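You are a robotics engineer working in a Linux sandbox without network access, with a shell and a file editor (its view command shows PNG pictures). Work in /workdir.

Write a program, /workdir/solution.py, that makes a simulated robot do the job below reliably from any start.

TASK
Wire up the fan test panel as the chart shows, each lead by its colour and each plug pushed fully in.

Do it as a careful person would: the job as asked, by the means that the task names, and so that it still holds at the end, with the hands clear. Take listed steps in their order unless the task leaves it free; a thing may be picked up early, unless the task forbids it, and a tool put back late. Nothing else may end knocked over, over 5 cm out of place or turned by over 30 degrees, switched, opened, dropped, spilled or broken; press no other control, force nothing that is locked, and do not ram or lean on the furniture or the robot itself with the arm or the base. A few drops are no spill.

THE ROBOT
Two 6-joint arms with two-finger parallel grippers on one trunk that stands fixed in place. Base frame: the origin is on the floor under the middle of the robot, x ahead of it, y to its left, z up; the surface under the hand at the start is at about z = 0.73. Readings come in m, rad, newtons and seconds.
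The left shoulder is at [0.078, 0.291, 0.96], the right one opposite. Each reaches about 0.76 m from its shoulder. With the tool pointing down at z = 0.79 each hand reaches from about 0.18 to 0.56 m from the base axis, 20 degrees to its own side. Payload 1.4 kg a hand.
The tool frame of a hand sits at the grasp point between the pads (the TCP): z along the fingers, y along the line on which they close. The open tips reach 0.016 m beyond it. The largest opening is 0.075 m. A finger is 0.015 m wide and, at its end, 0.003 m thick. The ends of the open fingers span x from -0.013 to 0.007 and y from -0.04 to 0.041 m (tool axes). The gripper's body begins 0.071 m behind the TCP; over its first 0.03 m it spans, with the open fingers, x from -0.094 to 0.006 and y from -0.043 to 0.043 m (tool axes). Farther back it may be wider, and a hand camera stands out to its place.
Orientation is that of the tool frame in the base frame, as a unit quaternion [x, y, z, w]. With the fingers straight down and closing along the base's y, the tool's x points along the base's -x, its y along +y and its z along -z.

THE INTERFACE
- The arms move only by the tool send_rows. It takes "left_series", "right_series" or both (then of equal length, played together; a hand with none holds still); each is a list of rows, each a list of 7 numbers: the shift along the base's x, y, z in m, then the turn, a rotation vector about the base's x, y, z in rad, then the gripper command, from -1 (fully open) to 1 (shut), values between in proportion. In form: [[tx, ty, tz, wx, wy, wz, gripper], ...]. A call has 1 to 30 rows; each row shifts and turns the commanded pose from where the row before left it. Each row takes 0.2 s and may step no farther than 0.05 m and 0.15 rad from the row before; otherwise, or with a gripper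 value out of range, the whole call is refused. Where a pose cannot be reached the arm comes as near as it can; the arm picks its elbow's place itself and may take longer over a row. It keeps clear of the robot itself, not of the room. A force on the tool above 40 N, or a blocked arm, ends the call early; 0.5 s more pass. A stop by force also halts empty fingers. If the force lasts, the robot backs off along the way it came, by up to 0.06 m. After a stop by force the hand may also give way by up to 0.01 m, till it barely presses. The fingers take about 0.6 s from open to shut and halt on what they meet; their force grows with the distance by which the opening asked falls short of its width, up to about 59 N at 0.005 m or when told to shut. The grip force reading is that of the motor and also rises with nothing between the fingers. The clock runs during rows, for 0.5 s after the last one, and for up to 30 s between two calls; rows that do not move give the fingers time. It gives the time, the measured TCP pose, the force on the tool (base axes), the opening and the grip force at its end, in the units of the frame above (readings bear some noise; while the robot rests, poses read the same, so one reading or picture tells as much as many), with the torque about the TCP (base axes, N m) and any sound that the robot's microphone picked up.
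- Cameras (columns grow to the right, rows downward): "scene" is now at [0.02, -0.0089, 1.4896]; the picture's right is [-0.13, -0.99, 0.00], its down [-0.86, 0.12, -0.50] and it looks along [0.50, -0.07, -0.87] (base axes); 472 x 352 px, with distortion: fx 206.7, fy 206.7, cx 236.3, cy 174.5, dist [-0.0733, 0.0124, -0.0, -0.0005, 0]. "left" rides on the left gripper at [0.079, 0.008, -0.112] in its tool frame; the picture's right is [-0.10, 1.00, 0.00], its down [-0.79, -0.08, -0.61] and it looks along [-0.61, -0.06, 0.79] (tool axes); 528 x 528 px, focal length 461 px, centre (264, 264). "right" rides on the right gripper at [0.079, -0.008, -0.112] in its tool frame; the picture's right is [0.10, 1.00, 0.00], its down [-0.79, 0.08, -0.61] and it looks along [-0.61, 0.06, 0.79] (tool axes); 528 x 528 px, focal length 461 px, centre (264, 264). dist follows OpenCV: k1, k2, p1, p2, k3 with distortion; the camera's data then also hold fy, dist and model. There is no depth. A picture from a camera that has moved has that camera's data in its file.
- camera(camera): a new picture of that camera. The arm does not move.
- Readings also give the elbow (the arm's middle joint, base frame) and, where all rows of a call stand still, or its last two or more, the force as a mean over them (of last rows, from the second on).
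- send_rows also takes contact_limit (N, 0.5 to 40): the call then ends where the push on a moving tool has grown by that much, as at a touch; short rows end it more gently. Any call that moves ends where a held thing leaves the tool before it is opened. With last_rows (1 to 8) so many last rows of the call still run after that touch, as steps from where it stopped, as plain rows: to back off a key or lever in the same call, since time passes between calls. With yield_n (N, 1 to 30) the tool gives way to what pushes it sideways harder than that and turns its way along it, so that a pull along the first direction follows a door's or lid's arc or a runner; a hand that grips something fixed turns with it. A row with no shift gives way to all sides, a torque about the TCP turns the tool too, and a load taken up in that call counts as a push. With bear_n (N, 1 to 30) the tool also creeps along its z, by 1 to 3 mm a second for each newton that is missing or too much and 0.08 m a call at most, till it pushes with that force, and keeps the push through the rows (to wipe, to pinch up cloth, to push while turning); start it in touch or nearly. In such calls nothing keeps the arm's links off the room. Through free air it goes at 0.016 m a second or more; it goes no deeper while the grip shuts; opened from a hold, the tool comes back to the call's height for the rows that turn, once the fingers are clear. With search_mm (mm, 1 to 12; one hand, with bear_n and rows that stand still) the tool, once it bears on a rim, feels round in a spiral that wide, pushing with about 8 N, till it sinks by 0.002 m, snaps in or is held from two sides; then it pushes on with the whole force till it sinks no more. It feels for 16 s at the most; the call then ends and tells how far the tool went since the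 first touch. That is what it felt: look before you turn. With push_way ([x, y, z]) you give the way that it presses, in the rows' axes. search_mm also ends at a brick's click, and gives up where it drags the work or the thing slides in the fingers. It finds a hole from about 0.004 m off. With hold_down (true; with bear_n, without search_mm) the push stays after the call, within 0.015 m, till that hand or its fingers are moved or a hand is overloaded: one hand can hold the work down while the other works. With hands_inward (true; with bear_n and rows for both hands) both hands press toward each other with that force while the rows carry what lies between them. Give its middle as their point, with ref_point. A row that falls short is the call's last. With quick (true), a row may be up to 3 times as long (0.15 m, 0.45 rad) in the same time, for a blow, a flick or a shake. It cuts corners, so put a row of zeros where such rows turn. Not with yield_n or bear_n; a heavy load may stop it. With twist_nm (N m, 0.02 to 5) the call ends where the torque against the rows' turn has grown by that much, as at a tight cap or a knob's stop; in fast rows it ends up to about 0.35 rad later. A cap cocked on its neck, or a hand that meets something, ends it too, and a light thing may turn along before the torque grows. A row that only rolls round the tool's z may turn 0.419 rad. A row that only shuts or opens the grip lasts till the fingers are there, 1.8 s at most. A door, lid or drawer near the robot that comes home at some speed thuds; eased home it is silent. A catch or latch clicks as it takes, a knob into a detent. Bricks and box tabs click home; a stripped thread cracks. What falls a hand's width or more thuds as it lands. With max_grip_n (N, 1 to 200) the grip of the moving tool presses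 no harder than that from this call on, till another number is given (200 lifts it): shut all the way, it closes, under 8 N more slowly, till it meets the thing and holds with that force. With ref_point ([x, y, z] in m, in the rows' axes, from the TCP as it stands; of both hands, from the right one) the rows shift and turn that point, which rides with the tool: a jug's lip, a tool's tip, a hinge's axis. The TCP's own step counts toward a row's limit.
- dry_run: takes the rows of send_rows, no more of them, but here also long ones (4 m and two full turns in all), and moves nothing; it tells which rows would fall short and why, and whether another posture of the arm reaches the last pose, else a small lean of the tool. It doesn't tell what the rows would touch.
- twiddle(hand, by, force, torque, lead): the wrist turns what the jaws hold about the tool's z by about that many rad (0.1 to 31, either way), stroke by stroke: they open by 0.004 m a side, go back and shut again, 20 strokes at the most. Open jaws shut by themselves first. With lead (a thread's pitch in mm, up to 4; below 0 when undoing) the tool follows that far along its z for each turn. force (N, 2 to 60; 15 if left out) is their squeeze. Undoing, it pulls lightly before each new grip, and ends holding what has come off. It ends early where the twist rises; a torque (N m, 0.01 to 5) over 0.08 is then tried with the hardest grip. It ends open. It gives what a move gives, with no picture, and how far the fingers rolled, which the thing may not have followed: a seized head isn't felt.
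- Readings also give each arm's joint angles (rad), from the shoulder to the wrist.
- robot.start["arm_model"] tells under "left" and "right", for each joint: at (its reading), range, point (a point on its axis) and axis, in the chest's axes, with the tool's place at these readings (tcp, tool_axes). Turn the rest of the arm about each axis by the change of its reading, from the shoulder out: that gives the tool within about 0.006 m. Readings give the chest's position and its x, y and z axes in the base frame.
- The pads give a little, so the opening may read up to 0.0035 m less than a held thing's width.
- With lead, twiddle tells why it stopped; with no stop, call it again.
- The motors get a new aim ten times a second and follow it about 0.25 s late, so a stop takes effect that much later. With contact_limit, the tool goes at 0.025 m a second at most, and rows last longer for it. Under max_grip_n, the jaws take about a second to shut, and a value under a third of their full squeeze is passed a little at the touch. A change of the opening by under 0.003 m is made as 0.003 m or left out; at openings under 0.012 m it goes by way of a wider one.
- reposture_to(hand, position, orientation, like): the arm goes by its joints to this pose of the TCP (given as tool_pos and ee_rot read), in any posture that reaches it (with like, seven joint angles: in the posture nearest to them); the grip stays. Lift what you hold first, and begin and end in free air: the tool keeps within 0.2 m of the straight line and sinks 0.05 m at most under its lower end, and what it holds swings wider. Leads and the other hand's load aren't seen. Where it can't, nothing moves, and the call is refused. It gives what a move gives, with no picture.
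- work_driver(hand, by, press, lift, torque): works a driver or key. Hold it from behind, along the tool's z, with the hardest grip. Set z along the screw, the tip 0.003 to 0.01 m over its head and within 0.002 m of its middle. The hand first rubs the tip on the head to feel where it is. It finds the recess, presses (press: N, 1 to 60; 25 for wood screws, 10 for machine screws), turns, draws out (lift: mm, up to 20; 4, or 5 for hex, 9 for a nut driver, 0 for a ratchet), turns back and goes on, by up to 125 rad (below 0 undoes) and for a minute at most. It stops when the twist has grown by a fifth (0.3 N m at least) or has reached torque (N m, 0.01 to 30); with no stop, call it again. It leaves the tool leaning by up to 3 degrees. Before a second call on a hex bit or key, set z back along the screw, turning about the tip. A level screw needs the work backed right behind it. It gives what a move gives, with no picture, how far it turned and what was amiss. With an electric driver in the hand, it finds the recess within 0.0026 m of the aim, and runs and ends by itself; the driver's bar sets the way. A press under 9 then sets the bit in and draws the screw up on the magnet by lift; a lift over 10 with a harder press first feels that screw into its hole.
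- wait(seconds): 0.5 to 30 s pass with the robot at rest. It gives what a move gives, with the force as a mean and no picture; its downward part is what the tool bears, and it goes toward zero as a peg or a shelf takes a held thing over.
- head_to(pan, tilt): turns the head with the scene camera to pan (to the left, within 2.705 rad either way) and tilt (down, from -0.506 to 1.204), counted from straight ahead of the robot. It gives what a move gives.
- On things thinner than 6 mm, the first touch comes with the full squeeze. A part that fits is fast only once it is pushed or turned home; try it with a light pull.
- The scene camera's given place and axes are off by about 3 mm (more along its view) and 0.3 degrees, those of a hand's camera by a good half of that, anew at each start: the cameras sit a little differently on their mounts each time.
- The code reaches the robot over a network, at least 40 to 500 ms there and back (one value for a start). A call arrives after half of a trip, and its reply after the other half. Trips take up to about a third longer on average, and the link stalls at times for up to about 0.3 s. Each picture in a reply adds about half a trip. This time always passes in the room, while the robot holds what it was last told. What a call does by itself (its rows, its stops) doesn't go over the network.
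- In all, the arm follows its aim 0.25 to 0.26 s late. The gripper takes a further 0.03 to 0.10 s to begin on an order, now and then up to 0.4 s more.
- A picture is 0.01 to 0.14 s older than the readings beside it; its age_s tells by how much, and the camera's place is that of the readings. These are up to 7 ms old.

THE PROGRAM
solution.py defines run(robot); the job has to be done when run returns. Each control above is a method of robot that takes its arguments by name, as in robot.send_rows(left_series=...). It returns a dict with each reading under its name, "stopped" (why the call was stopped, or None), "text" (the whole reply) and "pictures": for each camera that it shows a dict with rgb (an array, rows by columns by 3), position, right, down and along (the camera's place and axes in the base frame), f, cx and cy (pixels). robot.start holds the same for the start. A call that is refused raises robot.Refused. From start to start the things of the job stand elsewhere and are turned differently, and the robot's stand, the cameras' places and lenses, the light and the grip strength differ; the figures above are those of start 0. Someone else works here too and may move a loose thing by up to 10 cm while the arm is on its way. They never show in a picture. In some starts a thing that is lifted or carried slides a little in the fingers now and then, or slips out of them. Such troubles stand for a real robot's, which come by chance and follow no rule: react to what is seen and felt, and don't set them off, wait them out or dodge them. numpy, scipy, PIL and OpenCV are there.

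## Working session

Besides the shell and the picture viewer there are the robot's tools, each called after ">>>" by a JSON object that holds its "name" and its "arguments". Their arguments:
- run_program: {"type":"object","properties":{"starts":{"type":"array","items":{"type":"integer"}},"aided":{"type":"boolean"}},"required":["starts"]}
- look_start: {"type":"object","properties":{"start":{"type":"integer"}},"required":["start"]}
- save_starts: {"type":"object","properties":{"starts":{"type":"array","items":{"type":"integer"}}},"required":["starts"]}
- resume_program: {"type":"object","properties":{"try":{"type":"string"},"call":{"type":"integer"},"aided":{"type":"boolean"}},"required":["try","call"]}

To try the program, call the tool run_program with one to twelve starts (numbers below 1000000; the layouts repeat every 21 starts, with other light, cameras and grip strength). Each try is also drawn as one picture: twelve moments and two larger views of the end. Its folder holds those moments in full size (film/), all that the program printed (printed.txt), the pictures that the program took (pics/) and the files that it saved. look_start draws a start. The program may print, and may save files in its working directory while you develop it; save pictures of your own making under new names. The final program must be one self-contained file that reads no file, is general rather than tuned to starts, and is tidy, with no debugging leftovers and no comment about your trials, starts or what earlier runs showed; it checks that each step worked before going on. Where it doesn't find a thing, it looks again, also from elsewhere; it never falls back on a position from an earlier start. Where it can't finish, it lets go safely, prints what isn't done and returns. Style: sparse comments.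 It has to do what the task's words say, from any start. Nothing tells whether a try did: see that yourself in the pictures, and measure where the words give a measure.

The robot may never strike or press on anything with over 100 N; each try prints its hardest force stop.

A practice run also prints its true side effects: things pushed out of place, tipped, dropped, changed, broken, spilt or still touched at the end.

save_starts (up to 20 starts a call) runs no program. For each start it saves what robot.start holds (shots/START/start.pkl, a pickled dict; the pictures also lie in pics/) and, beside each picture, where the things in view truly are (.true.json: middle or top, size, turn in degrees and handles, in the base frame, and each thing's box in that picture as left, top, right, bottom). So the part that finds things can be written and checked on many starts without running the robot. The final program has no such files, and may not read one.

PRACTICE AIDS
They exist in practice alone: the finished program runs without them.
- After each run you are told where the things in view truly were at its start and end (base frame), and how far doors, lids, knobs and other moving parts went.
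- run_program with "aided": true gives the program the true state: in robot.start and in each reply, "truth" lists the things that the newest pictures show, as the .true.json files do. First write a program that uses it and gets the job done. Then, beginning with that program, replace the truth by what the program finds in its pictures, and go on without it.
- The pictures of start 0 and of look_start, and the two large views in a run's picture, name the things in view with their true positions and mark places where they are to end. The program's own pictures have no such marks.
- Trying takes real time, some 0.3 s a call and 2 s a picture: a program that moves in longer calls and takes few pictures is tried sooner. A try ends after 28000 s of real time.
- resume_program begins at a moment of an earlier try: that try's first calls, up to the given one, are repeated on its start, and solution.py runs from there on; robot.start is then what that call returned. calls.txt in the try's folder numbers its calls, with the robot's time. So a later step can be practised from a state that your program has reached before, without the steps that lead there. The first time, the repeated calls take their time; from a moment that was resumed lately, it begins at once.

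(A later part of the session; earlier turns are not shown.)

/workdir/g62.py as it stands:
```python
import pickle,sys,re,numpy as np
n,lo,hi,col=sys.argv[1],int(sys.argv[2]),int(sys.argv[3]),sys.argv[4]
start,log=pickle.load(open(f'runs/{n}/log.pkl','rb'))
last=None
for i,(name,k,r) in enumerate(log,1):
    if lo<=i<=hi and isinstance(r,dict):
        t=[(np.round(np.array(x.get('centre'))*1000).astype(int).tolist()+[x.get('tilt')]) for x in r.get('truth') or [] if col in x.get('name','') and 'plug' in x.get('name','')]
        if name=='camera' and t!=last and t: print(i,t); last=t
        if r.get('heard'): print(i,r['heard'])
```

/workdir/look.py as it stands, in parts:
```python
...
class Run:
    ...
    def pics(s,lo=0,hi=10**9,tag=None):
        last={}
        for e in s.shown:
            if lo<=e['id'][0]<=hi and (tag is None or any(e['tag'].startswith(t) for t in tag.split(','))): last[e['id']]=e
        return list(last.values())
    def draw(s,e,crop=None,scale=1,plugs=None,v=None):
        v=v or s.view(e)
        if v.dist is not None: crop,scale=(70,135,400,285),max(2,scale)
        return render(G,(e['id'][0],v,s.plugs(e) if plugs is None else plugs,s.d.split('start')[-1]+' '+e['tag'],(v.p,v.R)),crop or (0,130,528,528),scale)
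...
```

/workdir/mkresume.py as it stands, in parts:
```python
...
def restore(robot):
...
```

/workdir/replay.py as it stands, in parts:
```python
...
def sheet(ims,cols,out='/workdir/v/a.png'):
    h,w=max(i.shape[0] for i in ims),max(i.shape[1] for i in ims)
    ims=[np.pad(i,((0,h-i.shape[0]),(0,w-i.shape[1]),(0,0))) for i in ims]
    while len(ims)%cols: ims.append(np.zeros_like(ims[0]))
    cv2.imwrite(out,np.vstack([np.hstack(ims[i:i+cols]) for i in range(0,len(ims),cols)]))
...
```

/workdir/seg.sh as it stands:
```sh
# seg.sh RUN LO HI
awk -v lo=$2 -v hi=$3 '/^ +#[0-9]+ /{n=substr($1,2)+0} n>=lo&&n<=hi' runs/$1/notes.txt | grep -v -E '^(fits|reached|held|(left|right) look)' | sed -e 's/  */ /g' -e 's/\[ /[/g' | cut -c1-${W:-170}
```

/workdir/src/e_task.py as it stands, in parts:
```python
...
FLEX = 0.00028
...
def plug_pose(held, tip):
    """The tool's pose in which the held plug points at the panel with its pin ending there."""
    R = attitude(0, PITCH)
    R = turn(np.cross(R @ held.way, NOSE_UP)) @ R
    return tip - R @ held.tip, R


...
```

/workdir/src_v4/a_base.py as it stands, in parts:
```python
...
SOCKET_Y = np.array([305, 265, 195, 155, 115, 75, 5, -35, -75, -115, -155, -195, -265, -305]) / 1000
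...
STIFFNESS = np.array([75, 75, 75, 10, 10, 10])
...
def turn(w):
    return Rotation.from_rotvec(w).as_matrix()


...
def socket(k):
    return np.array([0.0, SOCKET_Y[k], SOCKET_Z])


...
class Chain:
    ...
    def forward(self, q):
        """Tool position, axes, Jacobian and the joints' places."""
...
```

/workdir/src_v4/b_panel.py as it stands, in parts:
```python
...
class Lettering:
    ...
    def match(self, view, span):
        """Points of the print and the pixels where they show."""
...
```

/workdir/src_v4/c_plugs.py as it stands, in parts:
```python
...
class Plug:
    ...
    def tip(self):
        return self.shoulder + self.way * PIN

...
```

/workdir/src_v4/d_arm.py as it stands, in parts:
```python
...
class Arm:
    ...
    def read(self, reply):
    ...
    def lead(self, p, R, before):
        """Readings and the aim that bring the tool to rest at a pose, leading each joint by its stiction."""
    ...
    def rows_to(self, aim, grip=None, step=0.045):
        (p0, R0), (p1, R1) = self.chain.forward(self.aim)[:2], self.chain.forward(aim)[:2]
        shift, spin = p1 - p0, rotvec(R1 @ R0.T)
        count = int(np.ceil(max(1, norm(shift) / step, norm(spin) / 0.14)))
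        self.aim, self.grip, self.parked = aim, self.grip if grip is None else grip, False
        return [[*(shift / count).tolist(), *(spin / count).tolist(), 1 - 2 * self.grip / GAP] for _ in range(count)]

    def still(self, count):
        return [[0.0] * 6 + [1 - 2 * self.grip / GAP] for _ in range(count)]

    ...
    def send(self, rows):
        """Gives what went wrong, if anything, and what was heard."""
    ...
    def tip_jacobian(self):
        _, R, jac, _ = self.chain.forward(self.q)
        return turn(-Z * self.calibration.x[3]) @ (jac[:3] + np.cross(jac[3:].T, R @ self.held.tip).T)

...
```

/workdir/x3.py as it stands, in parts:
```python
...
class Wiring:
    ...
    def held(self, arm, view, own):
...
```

View /workdir/v/a.png

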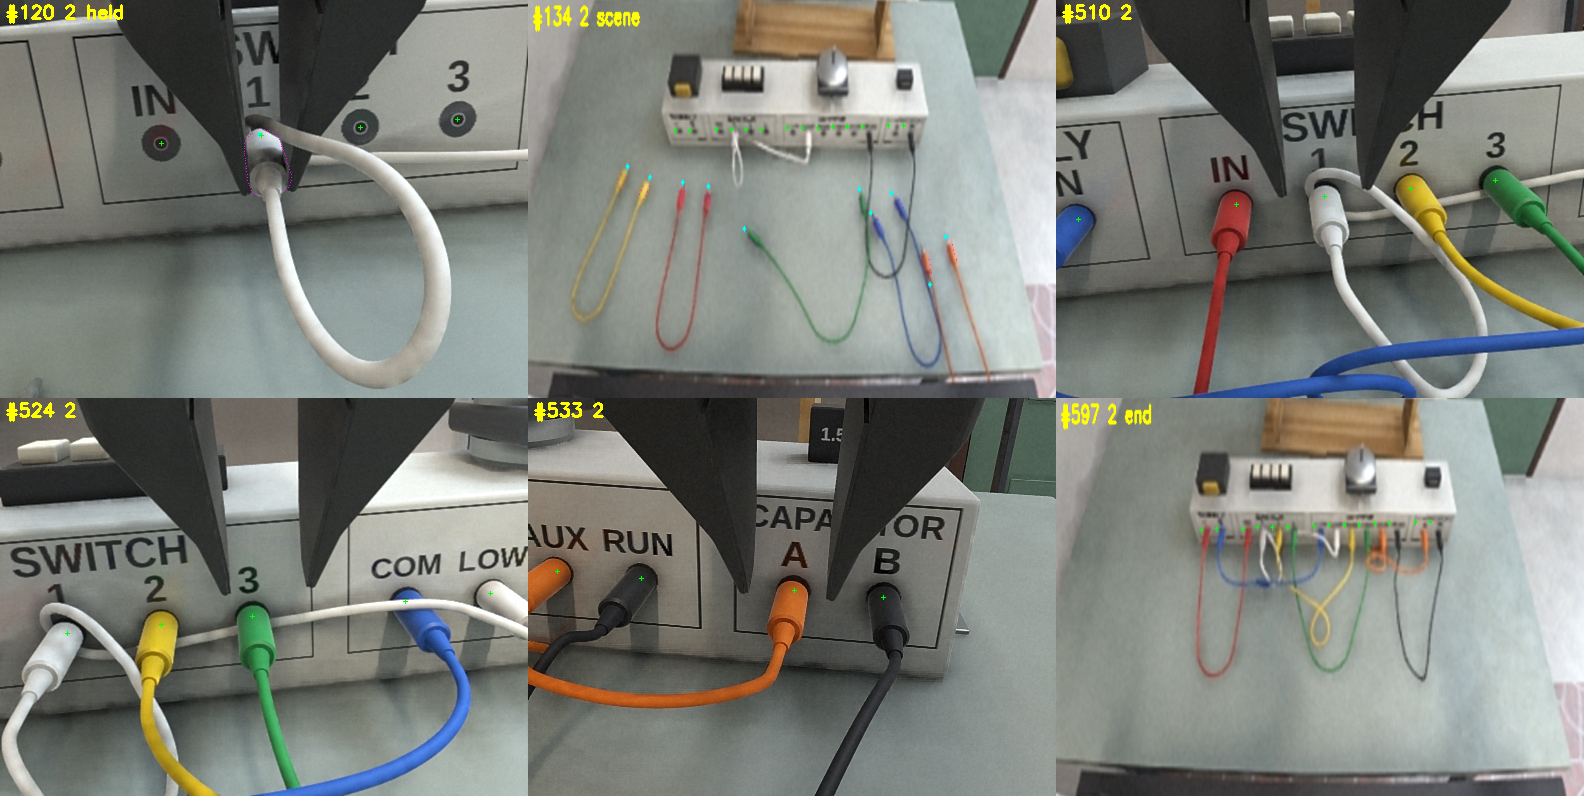

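```bash
cd /workdir; cat > g64.py <<'E'
from look import *
import re
ims=[]
for d in sorted(glob.glob('runs/01[456]_*')):
    call=0;hits=[];seats=0
    for l in open(d+'/notes.txt'):
        m=re.match(r'\s+#(\d+) ',l)
        if m: call=int(m[1])
        if l.startswith('test'): seats=0
        if l.startswith('seat'): seats+=1
        if l.startswith('RESULT') and ('False' in l or seats>=3): hits.append((call,l.split()[1]+' '+l.split()[2][0]))
    if hits:
        r=Run(d[5:])
        for c,t in hits:
            e=dict(r.pics(0,c,'held')[-1]); e['tag']=d[5:8]+' '+t
            ims.append(r.draw(e,crop=(84,180,444,480),plugs=[]))
print(len(ims)); sheet(ims,5)
E
python3 g64.py
```

```text
22
```

View /workdir/v/a.png

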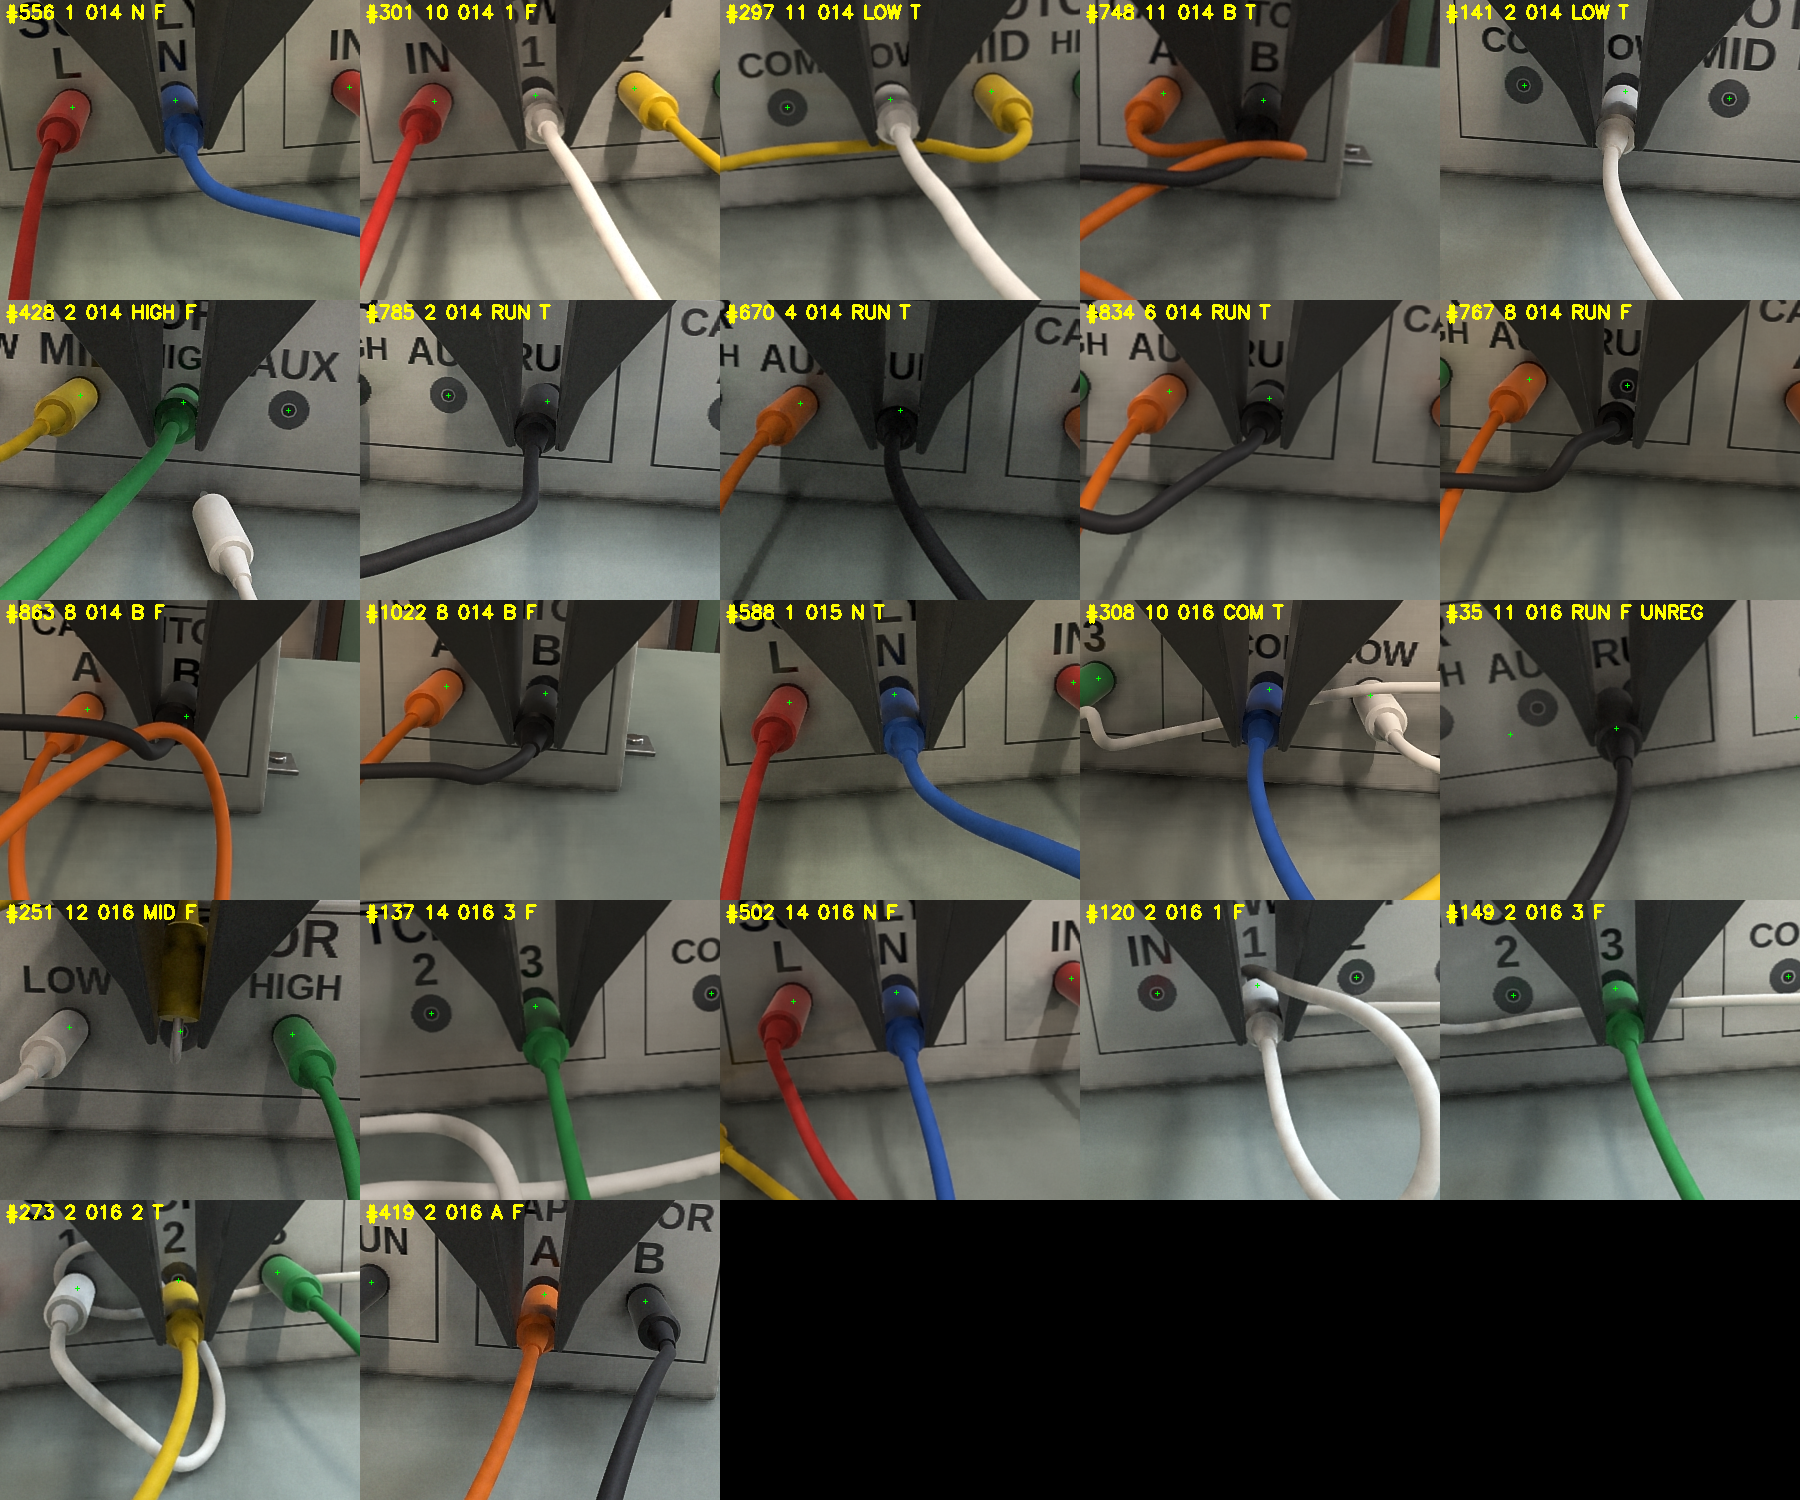

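```bash
cd /workdir; sh seg.sh 016_start14 133 150 | grep -v TROUBLE | cut -c1-130; python3 g62.py 016_start14 130 160 green;  sh seg.sh 016_start14 498 514 | grep -v TROUBLE| cut -c1-130; python3 g62.py 016_start14 498 640 blue | head -12;  sh seg.sh 016_start14 611 632 | grep -E 'seat|PUSH|at'| cut -c1-130
```

```text
 #133 send_rows t=196.8 
 left at [-82.21 68.91 60.39] lag [-10.42 10.53 -7.52 -12.66 -11.51 -15.25] F [0.3 -2. 0.9] w 11.600 
 #134 send_rows t=197.8 
 left at [-54.27 74.92 49.36] lag [-9.89 14.9 -17.96 8.84 -13.16 -15.67] F [-4.3 1.3 1.3] w 11.600 
 #135 camera t=None 
steer [-9.98 1.49 -6.15] error [-0.02 0.7 ]
 #136 send_rows t=199.6 
 left at [-42.26 73.64 56.42] lag [-6.73 13.07 -0.45 36.48 -15.25 -11.63] F [-7.1 0.4 -1.5] w 11.600 
 #137 camera t=None 
touch [1.68 -0.61 1.84]
slide 1.683 1.842
 #138 send_rows t=201.0 
 left at [-43.49 73.37 55.4 ] lag [-6.5 16.64 -1.72 39.08 -15.27 -11.66] F [-5.7 0.4 1.6] w 11.600 
slide 1.788 1.812
 #139 send_rows t=201.8 
 left at [-41.86 73.58 54.32] lag [-6.11 15.44 -1.19 49.49 -18.36 -11.65] F [-3.7 0.1 0.8] w 11.600 
slide 3.493 1.010
 #140 send_rows t=204.8 
 left at [-37.3 72.9 58.72] lag [-6.69 5.67 -2.31 8.34 -10.69 -7.91] F [-2.2 0.6 0.7] w 11.700 
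test 3 touched 3.493 tip [7.68 -2.09 3.66] False
 #141 send_rows t=206.8 stopped in row 8 (left hand): the force on the tool passed its limit at 40 N (the readings are from after 
 #142 reposture_to t=207.6 
 left at [-36.94 73.7 58.86] lag [-2.03 0.08 -2.09 2.92 0.35 1.92] F [2.3 -0.4 -1. ] w 11.600 
seat 23 tip [7.87 -1.35 3.22] 
 #143 send_rows t=209.8 stopped in row 8 (left hand): the force on the tool passed its limit at 40 N (the readings are from after 
 #144 reposture_to t=210.5 
 left at [-36.66 73.88 58.72] lag [-0.65 -1.13 -1.3 1.37 0.55 0.14] F [0.8 -1. -2. ] w 11.600 
seat 27 tip [8.22 -1.53 3.34] 
 #145 send_rows t=212.8 stopped in row 9 (left hand): the force on the tool passed its limit at 40 N (the readings are from after 
 #146 reposture_to t=213.6 
 left at [-36.28 74.08 58.29] lag [-0.35 -1.88 -4.59 5.87 2.06 1.04] F [-2.1 -0.3 0.1] w 11.600 
seat 31 tip [8.85 -1.52 3.77] 
 #147 send_rows t=215.8 stopped in row 9 (left hand): the force on the tool passed its limit at 40 N (the readings are from after 
 #148 reposture_to t=216.6 
 left at [-36.66 74.65 58.7 ] lag [-2.02 -1.6 -1.49 0.91 -0.07 2.07] F [-0.1 -0.6 -1.2] w 11.600 
seat 34 tip [8.69 -0.93 4.99] 
 #149 send_rows t=218.8 stopped in row 9 (left hand): the force on the tool passed its limit at 40 N (the readings are from after 
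 #150 reposture_to t=219.6 
 left at [-36.5 74.63 58.66] lag [-2.68 -1.21 -3.19 4.25 -2.14 0.07] F [0.1 0. -0.6] w 11.600 
seat 34 tip [8.9 -0.98 5.16] 
RESULT 3 False
131 [[396, 274, 799, 89], [430, 240, 736, 90]]
135 [[512, 176, 765, 91]]
137 [[524, 174, 772, 93]]
154 [[531, 175, 772, 89], [416, 269, 736, 90]]
158 [[531, 175, 772, 89], [415, 270, 736, 90]]
 #498 send_rows t=781.4 
 left at [-55.68 264.32 50.66] lag [2.84 25.22 -22.61 8.85 8.49 5.19] F [-4.8 0.1 2.1] w 11.700 
 #499 camera t=None 
steer [-8.51 -0.82 -0.96] error [0.04 -3.71]
 #500 send_rows t=782.8 
 left at [-57.08 264.72 46.29] lag [2.59 22.04 -17.28 3.97 4.59 1.17] F [-3.1 -0.1 1.5] w 11.700 
steer [-10.4 -1.3 -6.24] error [0.37 0.71]
 #501 send_rows t=784.0 
 left at [-44.63 264.95 52.77] lag [-1.48 21.29 -6.45 42.02 4.61 3.16] F [-4.4 0.2 0.7] w 11.700 
 #502 camera t=None 
touch [1.97 -0.07 1.27]
slide 1.968 1.267
 #503 send_rows t=785.5 
 left at [-45.07 264.89 51.59] lag [-1.74 22.95 -4.65 42.24 4.72 3.14] F [-7.2 -0.1 0.8] w 11.700 
slide 2.452 1.051
 #504 send_rows t=786.2 
 left at [-43.99 264.7 50.77] lag [-1.8 23.52 -5.2 51. 6.74 3.13] F [-3.3 0.2 0.5] w 11.700 
slide 3.578 0.463
 #505 send_rows t=789.2 
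 left at [-38.64 265.27 54.38] lag [-1.02 1.24 -1.14 11.14 5.28 -2.43] F [4.5 1.1 -0.4] w 11.700 
test N touched 3.578 tip [8.49 -0.82 1.57] False
 #506 send_rows t=793.4 
 left at [-37.56 265.5 54.76] lag [0.16 6.54 -5.66 1.37 4.19 -3.17] F [2. -0.1 -0.5] w 11.700 
seat 23 tip [9.48 -0.49 1.56] 
 #507 send_rows t=795.6 stopped in row 9 (left hand): the force on the tool passed its limit at 40 N (the readings are from after 
 #508 reposture_to t=796.4 
 left at [-37.92 264.69 55.22] lag [0.98 -0.91 -1.6 2.56 0.38 -0.11] F [1.6 0. -1.9] w 11.700 
seat 27 tip [9.26 -1.45 2.65] 
 #509 send_rows t=798.6 stopped in row 9 (left hand): the force on the tool passed its limit at 40 N (the readings are from after 
 #510 reposture_to t=799.4 
 left at [-37.96 264.69 54.76] lag [1.89 -1.98 -2.48 1.66 0.05 -0.02] F [-2.9 -0.6 -0.7] w 11.700 
seat 31 tip [9.36 -1.45 2.81] 
 #511 send_rows t=801.6 stopped in row 9 (left hand): the force on the tool passed its limit at 40 N (the readings are from after 
 #512 reposture_to t=802.4 
 left at [-38.31 264.48 54.88] lag [2.52 -2.67 -3.01 -2.08 -0.18 -1.96] F [0.2 0. -1.2] w 11.700 
seat 34 tip [9.13 -1.66 3.51] 
 #513 send_rows t=804.6 stopped in row 9 (left hand): the force on the tool passed its limit at 40 N (the readings are from after 
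 #514 reposture_to t=805.4 
 left at [-38.16 264.57 54.98] lag [2.18 -2.46 -4.52 0.86 -0.4 0.07] F [0.4 -0.6 -0.1] w 11.700 
seat 34 tip [9.32 -1.64 3.82] 
RESULT N False
499 [[514, 365, 770, 92]]
502 [[524, 365, 771, 94]]
518 [[532, 365, 772, 89]]
520 [[532, 365, 772, 89], [414, 491, 736, 90]]
524 [[532, 365, 772, 89], [406, 467, 802, 89]]
530 [[532, 365, 772, 89]]
535 [[532, 365, 772, 90]]
544 snap
548 [[532, 365, 772, 90], [536, 105, 772, 91]]
550 [[536, 105, 772, 91]]
571 snap
595 snap
gaps {'AUX': np.float64(-1.0), 'A': np.float64(-1.0), 'B': np.float64(-1.2)}
PUSH AGAIN N 0.004
 right at [-280.24 -565.62 279.33] lag [-19.91 -21.44 -20.26 27.92 -26.55 -29.2 ] F [-0.8 2.6 -3.6] w 75.000 
 left at [-64.34 262.44 90.5 ] lag [5.16 12.34 -11.65 -12.43 12.85 6.8 ] F [-4.2 1.1 1.5] w 24.000 
 left at [-37.97 263.65 50.67] lag [4.33 13.2 -12.21 -1.1 9.71 4.43] F [-5.5 -0.6 2.1] w 24.000 
 left at [-38.04 263.67 50.91] lag [4.5 14.24 -13.25 -0.43 9.64 4.47] F [-2.4 -0.2 1.6] w 11.700 
 #617 send_rows t=948.7 stopped in row 9 (left hand): the force on the tool passed its limit at 40 N (the readings are from after 
TROUBLE stopped in row 9 (left hand): the force on the tool passed its limit at 40 N (the readings are from after the stop); the c
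 left at [-37.79 264.21 52.45] lag [2.44 -0.31 -0.27 0.58 0.83 0.06] F [1.5 0.5 -1.8] w 11.700 
seat 26 tip [10.16 -0.82 3.06] 
 #619 send_rows t=951.8 stopped in row 9 (left hand): the force on the tool passed its limit at 40 N (the readings are from after 
TROUBLE stopped in row 9 (left hand): the force on the tool passed its limit at 40 N (the readings are from after the stop); the c
 left at [-37.98 263.9 52.46] lag [2.85 -1.13 -2.75 4.07 1.69 -1.95] F [2.4 1.2 -0.6] w 11.700 
seat 31 tip [10.14 -1.08 4.33] 
 #621 send_rows t=954.8 stopped in row 9 (left hand): the force on the tool passed its limit at 40 N (the readings are from after 
TROUBLE stopped in row 9 (left hand): the force on the tool passed its limit at 40 N (the readings are from after the stop); the c
 left at [-38.23 263.93 52.07] lag [2.8 -2.74 -3.31 -1.57 0.1 -0.08] F [1.4 -0.3 -0.2] w 11.700 
seat 34 tip [9.98 -1.15 4.7 ] 
 left at [-38.27 263.89 52.06] lag [0.35 -0.14 -0.09 -0.03 -0.13 -1.97] F [-0.4 0.2 0. ] w 23.600 
 left at [-59.27 263.14 95.6 ] lag [-1.61 -14.47 -12.96 9.11 -1.22 -3.06] F [-2.1 -0.6 -5. ] w 23.600 
PUSH AGAIN 3 0.005
 left at [-58.63 73.25 96.48] lag [0.8 11.87 -6.9 1.48 6.37 8.3 ] F [-5.7 0.9 0.2] w 23.600 
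 left at [-39.72 76.53 50.39] lag [-4.15 14.84 -14.76 -1.28 -7.79 -9.36] F [-6.2 1.2 1.1] w 23.600 
 left at [-37.15 74.91 51.86] lag [3.28 -6.6 -10.14 -1.4 -2.06 -2.43] F [1.6 -0.1 -0.1] w 23.600 
 left at [-37.28 74.39 51.73] lag [3.38 -7.03 -9.43 -2.22 1.24 -2.47] F [-1.4 -0.6 -0.9] w 11.700 
 #630 send_rows t=965.8 stopped in row 9 (left hand): the force on the tool passed its limit at 40 N (the readings are from after 
TROUBLE stopped in row 9 (left hand): the force on the tool passed its limit at 40 N (the readings are from after the stop); the c
 left at [-32.11 74.54 53.73] lag [-2.25 -0.76 -1. 2.48 -1.9 1. ] F [2. -0.3 -1.2] w 11.700 snap
seat 26 tip [14.11 -0.79 3.66] snap
 left at [-32.14 74.49 53.6 ] lag [-0.39 -0.37 0.14 -0.06 0.1 -0.02] F [-0.4 0.2 -1. ] w 23.600 
```

```bash
cd /workdir; cat > x7.py <<'E'
def wrench_rows(arm, k, force, fy, fz, my, mz, roll, depth=0.01):
    p, R = plug_pose(arm.held, socket(k) + X * (depth + FLEX * force))
    T = turn(X * roll); p, R = socket(k) + T @ (p - socket(k)), T @ R
    base = arm.lead(p, R, arm.q)[0]
    jac = arm.chain.forward(arm.q)[2]
    arm.push = (np.array([force, fy, fz]) @ arm.tip_jacobian() + np.array([0, my, mz]) @ jac[3:]) / STIFFNESS
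    return arm.rows_to(base + arm.push)
def run(robot):
    job = restore(robot); arm = next(a for a in job.arms if a.held); k = int(np.argmin(abs(SOCKET_Y - arm.tip[1])))
    def truth():
        r = robot.camera(camera=arm.side)
        return [(np.round(np.array(x['centre']) * 1000).tolist(), x['tilt'], x['yaw']) for x in r.get('truth') or [] if x['name'] == arm.held.colour + ' test plug' and x['centre'][2] > 0.76]
    wave = [0.5, 1, 0.5, 0, -0.5, -1, -0.5, 0]
    F = 20
    V = {'fy': [(F, 4 * w, -2, 0, 0, 0) for w in wave], 'mz': [(F, 0, -2, 0, 0.4 * w, 0) for w in wave],
         'roll': [(F, 0, -2, 0, 0, 0.2 * w) for w in wave], 'my': [(F, 0, -2, 0.4 * w, 0, 0) for w in wave],
         'fz': [(F, 0, -2 + 6 * w, 0, 0, 0) for w in wave], 'none': [(F, 0, -2, 0, 0, 0) for w in wave]}
    for name in ORDER:
        rows = wrench_rows(arm, k, F - 2, 0, -2, 0, 0, 0)
        for v in V[name]: rows += wrench_rows(arm, k, *v)
        rows += wrench_rows(arm, k, 1, 0, 0, 0, 0, 0) + arm.still(1)
        trouble, heard = arm.send(rows)
        print(name, len(rows), trouble, heard, 'tip', ((arm.tip - socket(k)) * 1000).round(1), truth())
        if heard: break
ORDER = 'none fy mz roll my fz'.split()
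E
python3 mkresume.py 016_start14:142 x7.py
```

```text
replay ends at 142 send_rows
1433643
```

>>> {"name": "resume_program", "arguments": {"try": "016_start14", "call": 142, "aided": true}}

```text
start 14: the program ran to its end; ended at 216 s after 4 calls; force stops 2, the hardest at 40 N; side effects: ft green lead a is still touched; picture: runs/020_start14/film.png
truly, at the start (base frame, m): yellow test lead middle [0.397, 0.452, 0.733]; red test lead middle [0.352, 0.296, 0.733]; red test plug middle [0.446, 0.393, 0.736], turned -59.0 degrees; red test plug middle [0.481, 0.334, 0.736], turned -59.0 degrees; green test lead middle [0.294, 0.239, 0.734]; green test plug middle [0.425, 0.273, 0.736], turned -90.0 degrees; green test plug middle [0.424, 0.205, 0.736], turned -90.0 degrees; black test lead middle [0.329, 0.017, 0.733]; black test plug middle [0.418, 0.12, 0.736], turned -55.0 degrees; black test plug middle [0.455, 0.062, 0.736], turned -56.0 degrees; white test lead middle [0.286, -0.054, 0.735]; white test plug middle [0.412, 0.005, 0.737], turned -71.0 degrees; white test plug middle [0.415, -0.061, 0.737], turned -75.0 degrees; blue test lead middle [0.363, -0.131, 0.733]; blue test plug middle [0.499, -0.125, 0.736], turned -97.0 degrees; blue test plug middle [0.482, -0.19, 0.736], turned -108.0 degrees
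truly, at the end (base frame, m): yellow test lead middle [0.397, 0.452, 0.733]; red test lead middle [0.35, 0.297, 0.733]; red test plug middle [0.446, 0.393, 0.736], turned -59.0 degrees; red test plug middle [0.479, 0.333, 0.736], turned -62.0 degrees; green test lead middle [0.401, 0.152, 0.743]; green test plug middle [0.536, 0.175, 0.772], turned -90.0 degrees; green test plug middle [0.416, 0.269, 0.736], turned -10.0 degrees; black test lead middle [0.426, -0.164, 0.753]; black test plug middle [0.536, -0.095, 0.772], turned -90.0 degrees; black test plug middle [0.536, -0.205, 0.771], turned -90.0 degrees; white test lead middle [0.456, 0.183, 0.763]; white test plug middle [0.535, 0.255, 0.772], turned -89.0 degrees; blue test lead middle [0.361, -0.148, 0.733]; blue test plug middle [0.483, -0.191, 0.736], turned -95.0 degrees; orange test lead middle [0.26, -0.222, 0.733]; orange test plug middle [0.387, -0.214, 0.736], turned -98.0 degrees
state off by 0.0002828427124745879
none 17 None  tip [ 8.9 -1.3  2.7] [([531.0, 175.0, 773.0], 86, -90.0)]
fy 17 None snap tip [14.3 -1.3  2. ] [([536.0, 175.0, 772.0], 89, -90.0)]
```

```bash
cd /workdir; sed -i "s/^ORDER = .*/ORDER = 'fz my roll mz'.split()/" x7.py; python3 mkresume.py 016_start14:142 x7.py
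```

```text
1433671
```

>>> {"name": "resume_program", "arguments": {"try": "016_start14", "call": 142, "aided": true}}

```text
start 14: the program ran to its end; ended at 212 s after 2 calls; force stops 0; side effects: ft green lead a is still touched; picture: runs/021_start14/film.png
truly, at the start (base frame, m): yellow test lead middle [0.397, 0.452, 0.733]; red test lead middle [0.352, 0.296, 0.733]; red test plug middle [0.446, 0.393, 0.736], turned -59.0 degrees; red test plug middle [0.481, 0.334, 0.736], turned -59.0 degrees; green test lead middle [0.294, 0.239, 0.734]; green test plug middle [0.425, 0.273, 0.736], turned -90.0 degrees; green test plug middle [0.424, 0.205, 0.736], turned -90.0 degrees; black test lead middle [0.329, 0.017, 0.733]; black test plug middle [0.418, 0.12, 0.736], turned -55.0 degrees; black test plug middle [0.455, 0.062, 0.736], turned -56.0 degrees; white test lead middle [0.286, -0.054, 0.735]; white test plug middle [0.412, 0.005, 0.737], turned -71.0 degrees; white test plug middle [0.415, -0.061, 0.737], turned -75.0 degrees; blue test lead middle [0.363, -0.131, 0.733]; blue test plug middle [0.499, -0.125, 0.736], turned -97.0 degrees; blue test plug middle [0.482, -0.19, 0.736], turned -108.0 degrees
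truly, at the end (base frame, m): yellow test lead middle [0.397, 0.452, 0.733]; red test lead middle [0.35, 0.297, 0.733]; red test plug middle [0.446, 0.393, 0.736], turned -59.0 degrees; red test plug middle [0.479, 0.333, 0.736], turned -62.0 degrees; green test lead middle [0.401, 0.151, 0.743]; green test plug middle [0.536, 0.175, 0.772], turned -90.0 degrees; green test plug middle [0.416, 0.269, 0.736], turned -10.0 degrees; black test lead middle [0.426, -0.164, 0.753]; black test plug middle [0.536, -0.095, 0.772], turned -90.0 degrees; black test plug middle [0.536, -0.205, 0.771], turned -90.0 degrees; white test lead middle [0.456, 0.183, 0.763]; white test plug middle [0.535, 0.255, 0.772], turned -89.0 degrees; blue test lead middle [0.361, -0.148, 0.733]; blue test plug middle [0.483, -0.191, 0.736], turned -95.0 degrees; orange test lead middle [0.26, -0.222, 0.733]; orange test plug middle [0.387, -0.214, 0.736], turned -98.0 degrees
state off by 0.0002828427124745879
fz 18 None snap tip [14.  -1.9  1.1] [([536.0, 175.0, 772.0], 90, -90.0)]
```

```bash
cd /workdir; python3 look.py 016_start14 268 312; grep -E "PLAN yellow|^cord|pinched" runs/016_start14/notes.txt | head -14; sh seg.sh 016_start14 269 280 | cut -c1-140
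```

```text
12
PLAN yellow [-28.67 433.33   6.85] 19.404 2  try 0 cover 0.000
PLAN yellow [-23.16 356.67   6.68] 43.013 MID  try 0 cover 0.000
cord 0.856535 2.500
pinched 0.000
PLAN yellow [-26.12 359.94   6.79] 48.033 MID  try 1 cover 0.000
cord 0.8350246 2.500
pinched 0.000
PLAN yellow [-22.15 357.22   6.79] 50.514 MID by cord try 2 cover 0.000
cord 0.85670763 2.000
pinched 0.000
PLAN yellow [-17.75 356.76   7.  ] 48.846 MID by cord try 3 cover 0.000
cord 0.8599344 3.500
pinched 0.000
PLAN yellow [-17.39 355.97   6.72] 47.663 MID  try 0 cover 0.000
 #269 camera t=None 
found yellow [-34.13 346.44 6.68 43.01 1. ]
PLAN yellow [-23.16 356.67 6.68] 43.013 MID try 0 cover 0.000
 #270 send_rows t=394.9 
 left at [-183.12 124.41 164.71] lag [1.15 -12.17 7.82 -2.48 7.44 8.15] F [3.9 0.6 2.4] w 74.500 
 #271 camera t=None 
 #272 send_rows t=397.7 
 left at [-67.97 312.89 49.57] lag [0.81 25.66 1.28 -3.09 5.99 4.01] F [-1.5 0.7 4.3] w 16.200 
 #273 camera t=None 
cord 0.856535 2.500
 #274 send_rows t=399.3 
 left at [-66.85 316.91 21.07] lag [6.65 25.66 -0.15 7.89 -3.04 4.17] F [-2.9 -0.8 4.2] w 16.200 
 #275 send_rows t=400.1 
 left at [-67.02 316.63 20.78] lag [5.76 24.59 -13.4 20.67 -5.97 4.79] F [-4.9 0.4 2. ] w 16.200 
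 #276 send_rows t=400.8 
 left at [-67.06 316.75 20.78] lag [4.07 24.41 -12.67 20.72 -5.96 2.34] F [-3.7 0.1 3. ] w 16.200 
 #277 send_rows t=401.8 
 left at [-67.03 316.7 20.79] lag [3.5 24.41 -12.64 20.74 -5.74 2.29] F [-2.9 -0.1 1.6] w 0.000 
pinched 0.000
SETBACK the grip on the cord reads 0.0 mm
 #278 send_rows t=403.0 
 left at [-70.35 317.26 18.78] lag [1.57 -1.49 -1.21 -9.02 -7.06 0.03] F [-0.6 0.8 0.3] w 24.000 
 #279 send_rows t=404.4 
 left at [-87.14 317.59 95. ] lag [-3.21 -11.02 -15.23 16.89 -5.46 -5.01] F [-0.5 -0.7 -3.7] w 24.000 
 #280 send_rows t=406.8 
 left at [-136.24 376.17 164.47] lag [-1.26 19.13 -16.9 6.32 0.79 -5.81] F [-7. -3.3 -0.5] w 75.000 
```

View /workdir/v/a.png

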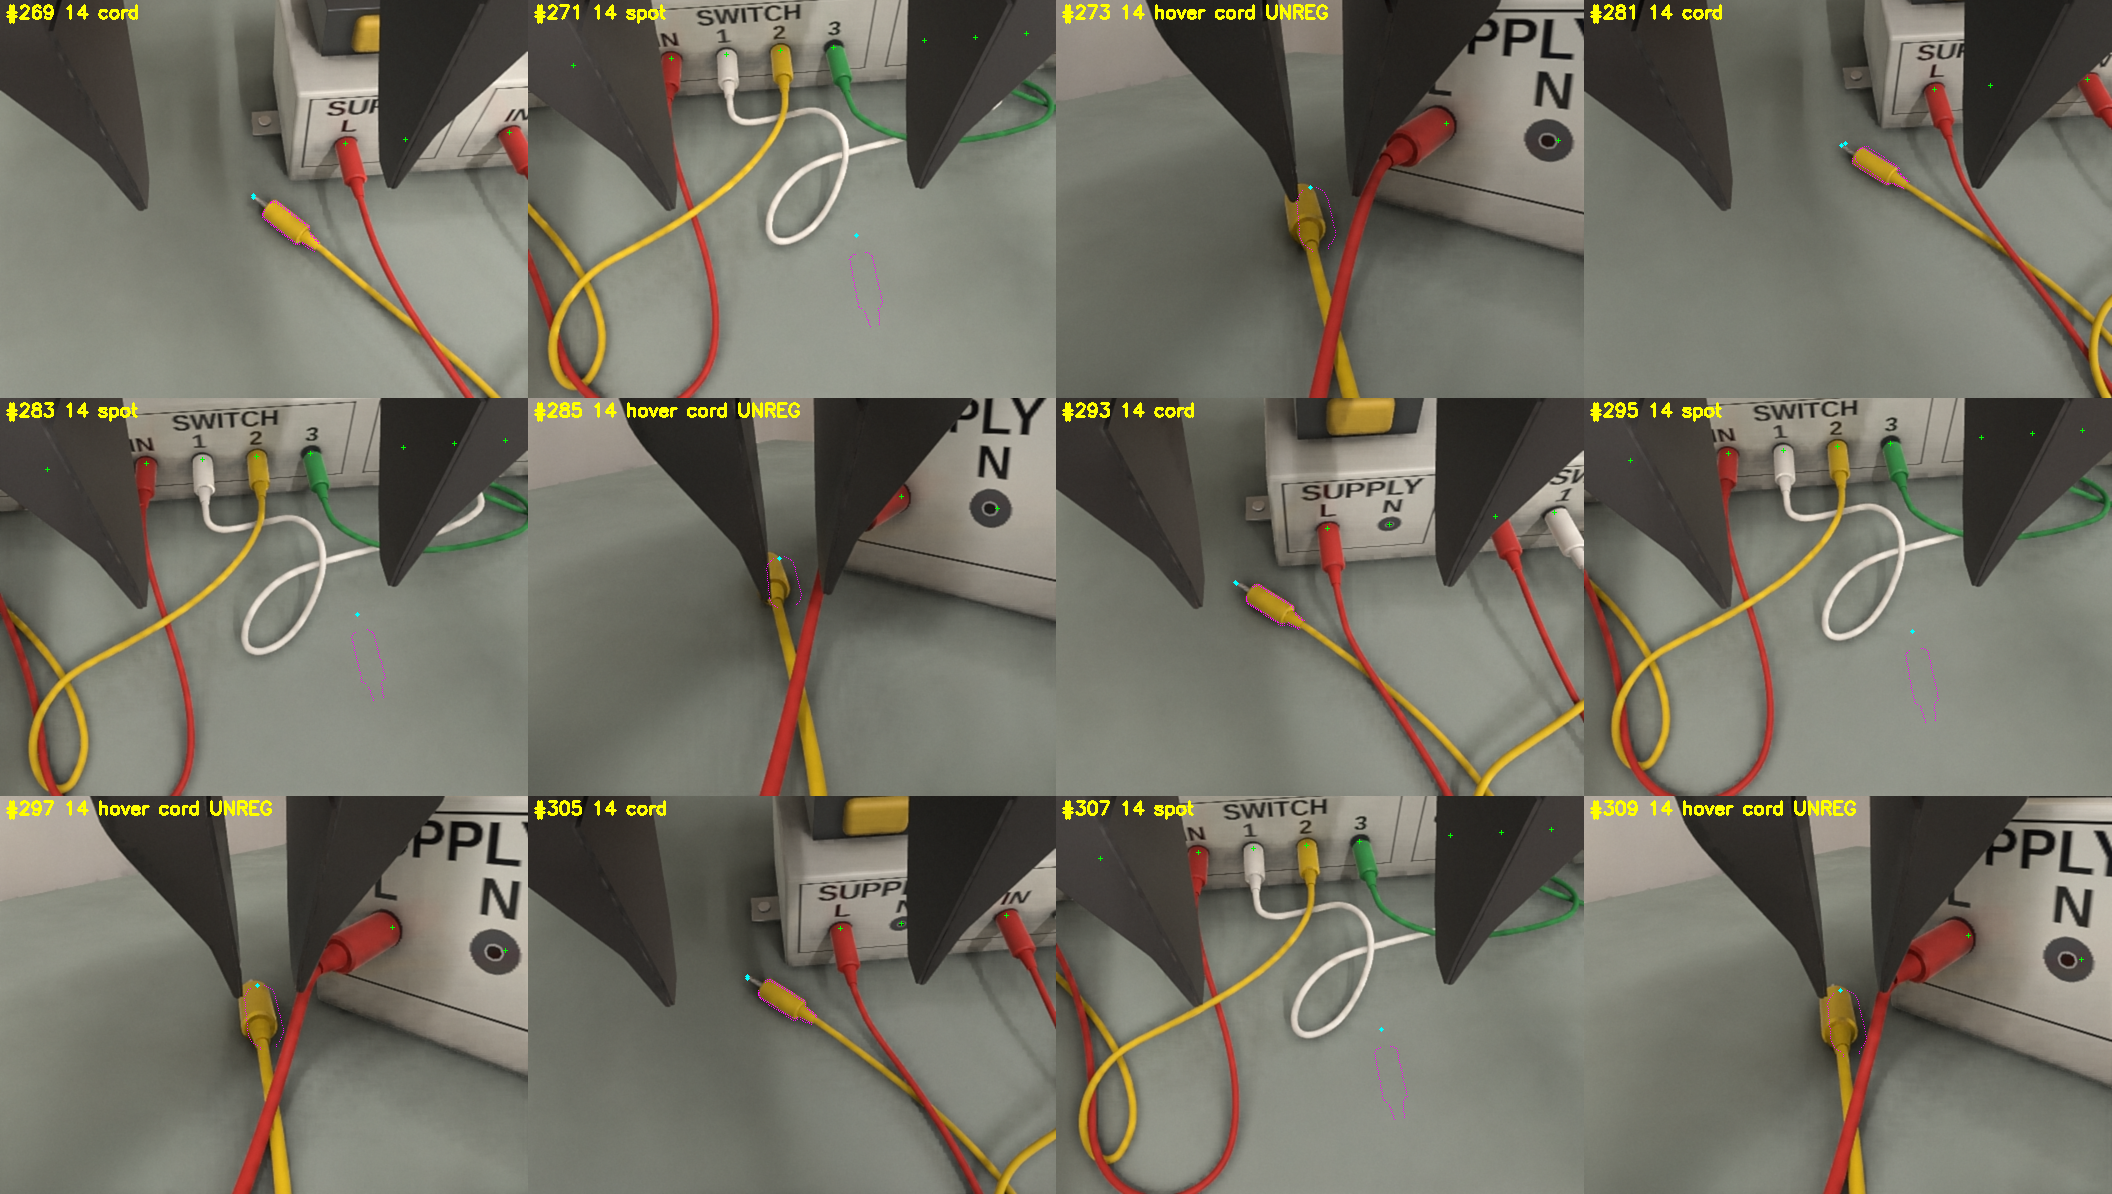

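```bash
cd /workdir; cat > g65.py <<'E'
import re,glob,numpy as np
rows=[]
for d in sorted(glob.glob('runs/01[56]_*')):
    call=0;L=open(d+'/notes.txt').read().split('\n'); last=None;at=None;kind=None
    for i,l in enumerate(L):
        m=re.match(r'\s+#(\d+) ',l)
        if m: call=int(m[1])
        if re.match(r'\s+(left|right) at',l): pre=at; at=l
        if l.startswith('cord '): kind=l
        if l.startswith('pinched'):
            v=lambda l,k:np.array(l.split(k+' [')[1].split(']')[0].split(),float)
            rows.append((float(l.split()[1]),d[5:],call,v(pre,'at')[2],v(at,'at')[2],v(pre,'lag')[1],v(pre,'F')[2],kind.split()[-1]))
for r in sorted(rows,key=lambda r:(r[0]>1,r[1])): print('%.1f %s #%d z %.1f %.1f lag %.0f Fz %.0f off %s'%r,end=' | ')
E
python3 g65.py | fold -w 250; cat runs/016*/notes.txt | grep '^reached' | python3 -c "
import sys,numpy as np
a=np.array([l.split('[')[1].split(']')[0].split() for l in sys.stdin],float); print(len(a),np.percentile(a,[1,5,25,50,75,95,99],axis=0).round(1))"
```

```text
0.9 015_start0 #299 z 18.5 18.6 lag 18 Fz 5 off -1.500 | 0.0 015_start1 #540 z 21.8 21.8 lag 28 Fz 4 off 8.000 | 0.0 015_start1 #553 z 21.3 20.9 lag 18 Fz 7 off 12.500 | 0.0 015_start1 #976 z 21.1 21.1 lag -21 Fz 3 off -9.500 | 0.9 015_start8 #222 z 
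22.2 22.0 lag 1 Fz 0 off 2.000 | 0.0 016_start12 #568 z 22.8 22.6 lag 35 Fz 5 off -14.000 | 0.0 016_start12 #620 z 22.5 22.1 lag 26 Fz 7 off -14.000 | 0.0 016_start12 #694 z 19.0 18.4 lag 16 Fz 3 off 3.000 | 0.0 016_start12 #721 z 23.0 22.5 lag 31 Fz
 6 off -9.500 | 0.0 016_start13 #198 z 34.0 28.3 lag 51 Fz 11 off 1.000 | 0.0 016_start13 #210 z 28.1 22.2 lag 39 Fz 8 off 0.500 | 0.0 016_start14 #277 z 20.8 20.8 lag 24 Fz 3 off 2.500 | 0.0 016_start14 #289 z 27.0 25.3 lag 35 Fz 4 off 2.500 | 0.0 0
16_start14 #301 z 45.2 45.6 lag 86 Fz 18 off 2.000 | 0.0 016_start14 #313 z 49.7 49.2 lag 98 Fz 20 off 3.500 | 0.0 016_start14 #373 z 47.6 47.2 lag 97 Fz 19 off 3.000 | 0.0 016_start14 #385 z 25.8 26.2 lag 37 Fz 5 off 2.500 | 0.0 016_start14 #397 z 3
4.0 22.0 lag 60 Fz 11 off 2.000 | 0.0 016_start14 #409 z 29.0 29.2 lag 50 Fz 8 off 2.500 | 0.0 016_start14 #697 z 28.3 28.6 lag 45 Fz 9 off 3.000 | 0.0 016_start14 #736 z 36.6 37.0 lag 59 Fz 13 off 2.500 | 0.0 016_start14 #768 z 29.3 29.2 lag 35 Fz 9
 off 1.500 | 0.0 016_start14 #828 z 34.8 35.4 lag 52 Fz 14 off 2.500 | 0.0 016_start14 #840 z 26.7 27.5 lag 23 Fz 7 off 2.000 | 0.4 016_start3 #274 z 19.3 19.4 lag 21 Fz 6 off -1.000 | 0.0 016_start3 #284 z 19.2 19.3 lag 23 Fz 7 off -0.500 | 1.7 015_
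start0 #230 z 18.4 18.6 lag 17 Fz 6 off -0.500 | 1.1 015_start0 #367 z 18.8 18.9 lag 18 Fz 6 off -0.500 | 1.7 015_start0 #380 z 18.0 17.9 lag 24 Fz 5 off -0.500 | 2.2 015_start1 #87 z 18.1 18.2 lag 20 Fz 6 off -1.500 | 2.2 015_start1 #152 z 18.6 17.6
 lag 24 Fz 3 off 0.500 | 11.5 015_start1 #168 z 17.4 17.6 lag 19 Fz 4 off -2.000 | 3.8 015_start1 #180 z 17.8 17.9 lag 20 Fz 6 off -2.000 | 12.5 015_start1 #197 z 18.7 18.6 lag -0 Fz 2 off 1.500 | 1.9 015_start1 #468 z 18.3 18.3 lag 13 Fz 5 off -1.50
0 | 2.4 015_start1 #487 z 19.6 19.7 lag 3 Fz 2 off -5.000 | 1.9 015_start1 #564 z 18.5 18.5 lag 22 Fz 3 off 2.500 | 1.9 015_start1 #748 z 18.6 18.6 lag 23 Fz 7 off -5.500 | 2.9 015_start1 #800 z 17.6 17.6 lag -22 Fz -0 off 0.000 | 3.6 015_start1 #107
9 z 25.0 23.6 lag 40 Fz 5 off 4.500 | 3.1 015_start1 #1089 z 18.1 18.3 lag 16 Fz 6 off 4.500 | 1.9 015_start1 #1128 z 19.8 19.7 lag 26 Fz 4 off -0.500 | 2.2 015_start8 #241 z 19.1 19.1 lag -2 Fz 4 off -3.500 | 1.9 016_start10 #383 z 17.6 17.8 lag 17 
Fz 6 off -2.500 | 2.2 016_start12 #158 z 19.4 19.2 lag 21 Fz 5 off -1.000 | 1.9 016_start12 #221 z 18.8 18.7 lag 15 Fz 2 off 2.000 | 2.9 016_start12 #407 z 18.8 18.6 lag 22 Fz 4 off -4.000 | 2.1 016_start12 #421 z 18.5 18.4 lag 25 Fz 4 off 0.000 | 1.
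5 016_start12 #580 z 23.7 22.9 lag 40 Fz 2 off 10.000 | 1.3 016_start12 #592 z 20.3 20.6 lag 27 Fz 5 off -7.500 | 1.6 016_start12 #731 z 18.9 18.8 lag 20 Fz 5 off -1.500 | 1.9 016_start12 #746 z 22.4 22.2 lag 28 Fz 5 off -4.000 | 2.2 016_start12 #765
 z 19.3 19.5 lag 21 Fz 3 off -14.000 | 2.0 016_start13 #52 z 18.8 18.8 lag 25 Fz 6 off -3.000 | 2.0 016_start13 #71 z 16.4 16.5 lag 18 Fz 7 off 2.000 | 2.0 016_start13 #115 z 15.5 15.6 lag 16 Fz 5 off -0.500 | 2.0 016_start13 #157 z 15.6 15.7 lag 17 
Fz 6 off -1.500 | 2.0 016_start13 #221 z 15.0 15.0 lag 9 Fz 5 off -0.500 | 2.0 016_start13 #276 z 14.3 14.2 lag 2 Fz 4 off -1.500 | 1.7 016_start13 #550 z 16.5 16.3 lag -6 Fz 2 off -0.500 | 4.4 016_start14 #446 z 23.6 23.6 lag 5 Fz 6 off -1.000 | 1.9
 016_start14 #709 z 22.7 22.9 lag 26 Fz 3 off 1.500 | 1.8 016_start15 #108 z 19.0 19.0 lag 25 Fz 6 off 2.000 | 1.4 016_start15 #180 z 17.6 17.6 lag 18 Fz 4 off 1.000 | 2.2 016_start3 #132 z 19.9 19.9 lag 21 Fz 6 off -1.000 | 2.9 016_start3 #294 z 19.
2 19.2 lag 23 Fz 6 off 1.000 | 2.2 016_start3 #425 z 19.3 19.4 lag 23 Fz 9 off -2.000 | 1.1 016_start3 #568 z 18.4 18.5 lag 23 Fz 5 off -4.500 | 2.5 016_start3 #618 z 18.7 18.6 lag 21 Fz 4 off 1.000 | 1.8 016_start4 #126 z 18.8 18.7 lag 20 Fz 6 off 1
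.000 | 1.9 016_start4 #273 z 18.0 18.0 lag 6 Fz 6 off -1.500 | 1.5 016_start4 #339 z 19.6 19.0 lag 22 Fz 2 off 0.500 | 2.6 016_start5 #191 z 18.1 18.2 lag 18 Fz 5 off 1.500 | 1.9 016_start5 #354 z 18.7 18.6 lag 19 Fz 6 off -0.500 | 1.9 016_start5 #39
7 z 19.0 19.1 lag 20 Fz 7 off -1.000 | 1.6 016_start6 #134 z 18.3 18.7 lag 18 Fz 5 off 0.000 | 2.3 016_start9 #141 z 19.3 19.4 lag 23 Fz 6 off 2.500 | 522 [[-5.5 -4.9 -3.8]
 [-3.2 -2.5 -1.3]
 [-1.6 -0.7  1.1]
 [-0.5  0.   1.8]
 [ 0.6  0.8  2.5]
 [ 4.6  2.4 10.4]
 [10.1  3.3 27.1]]
```

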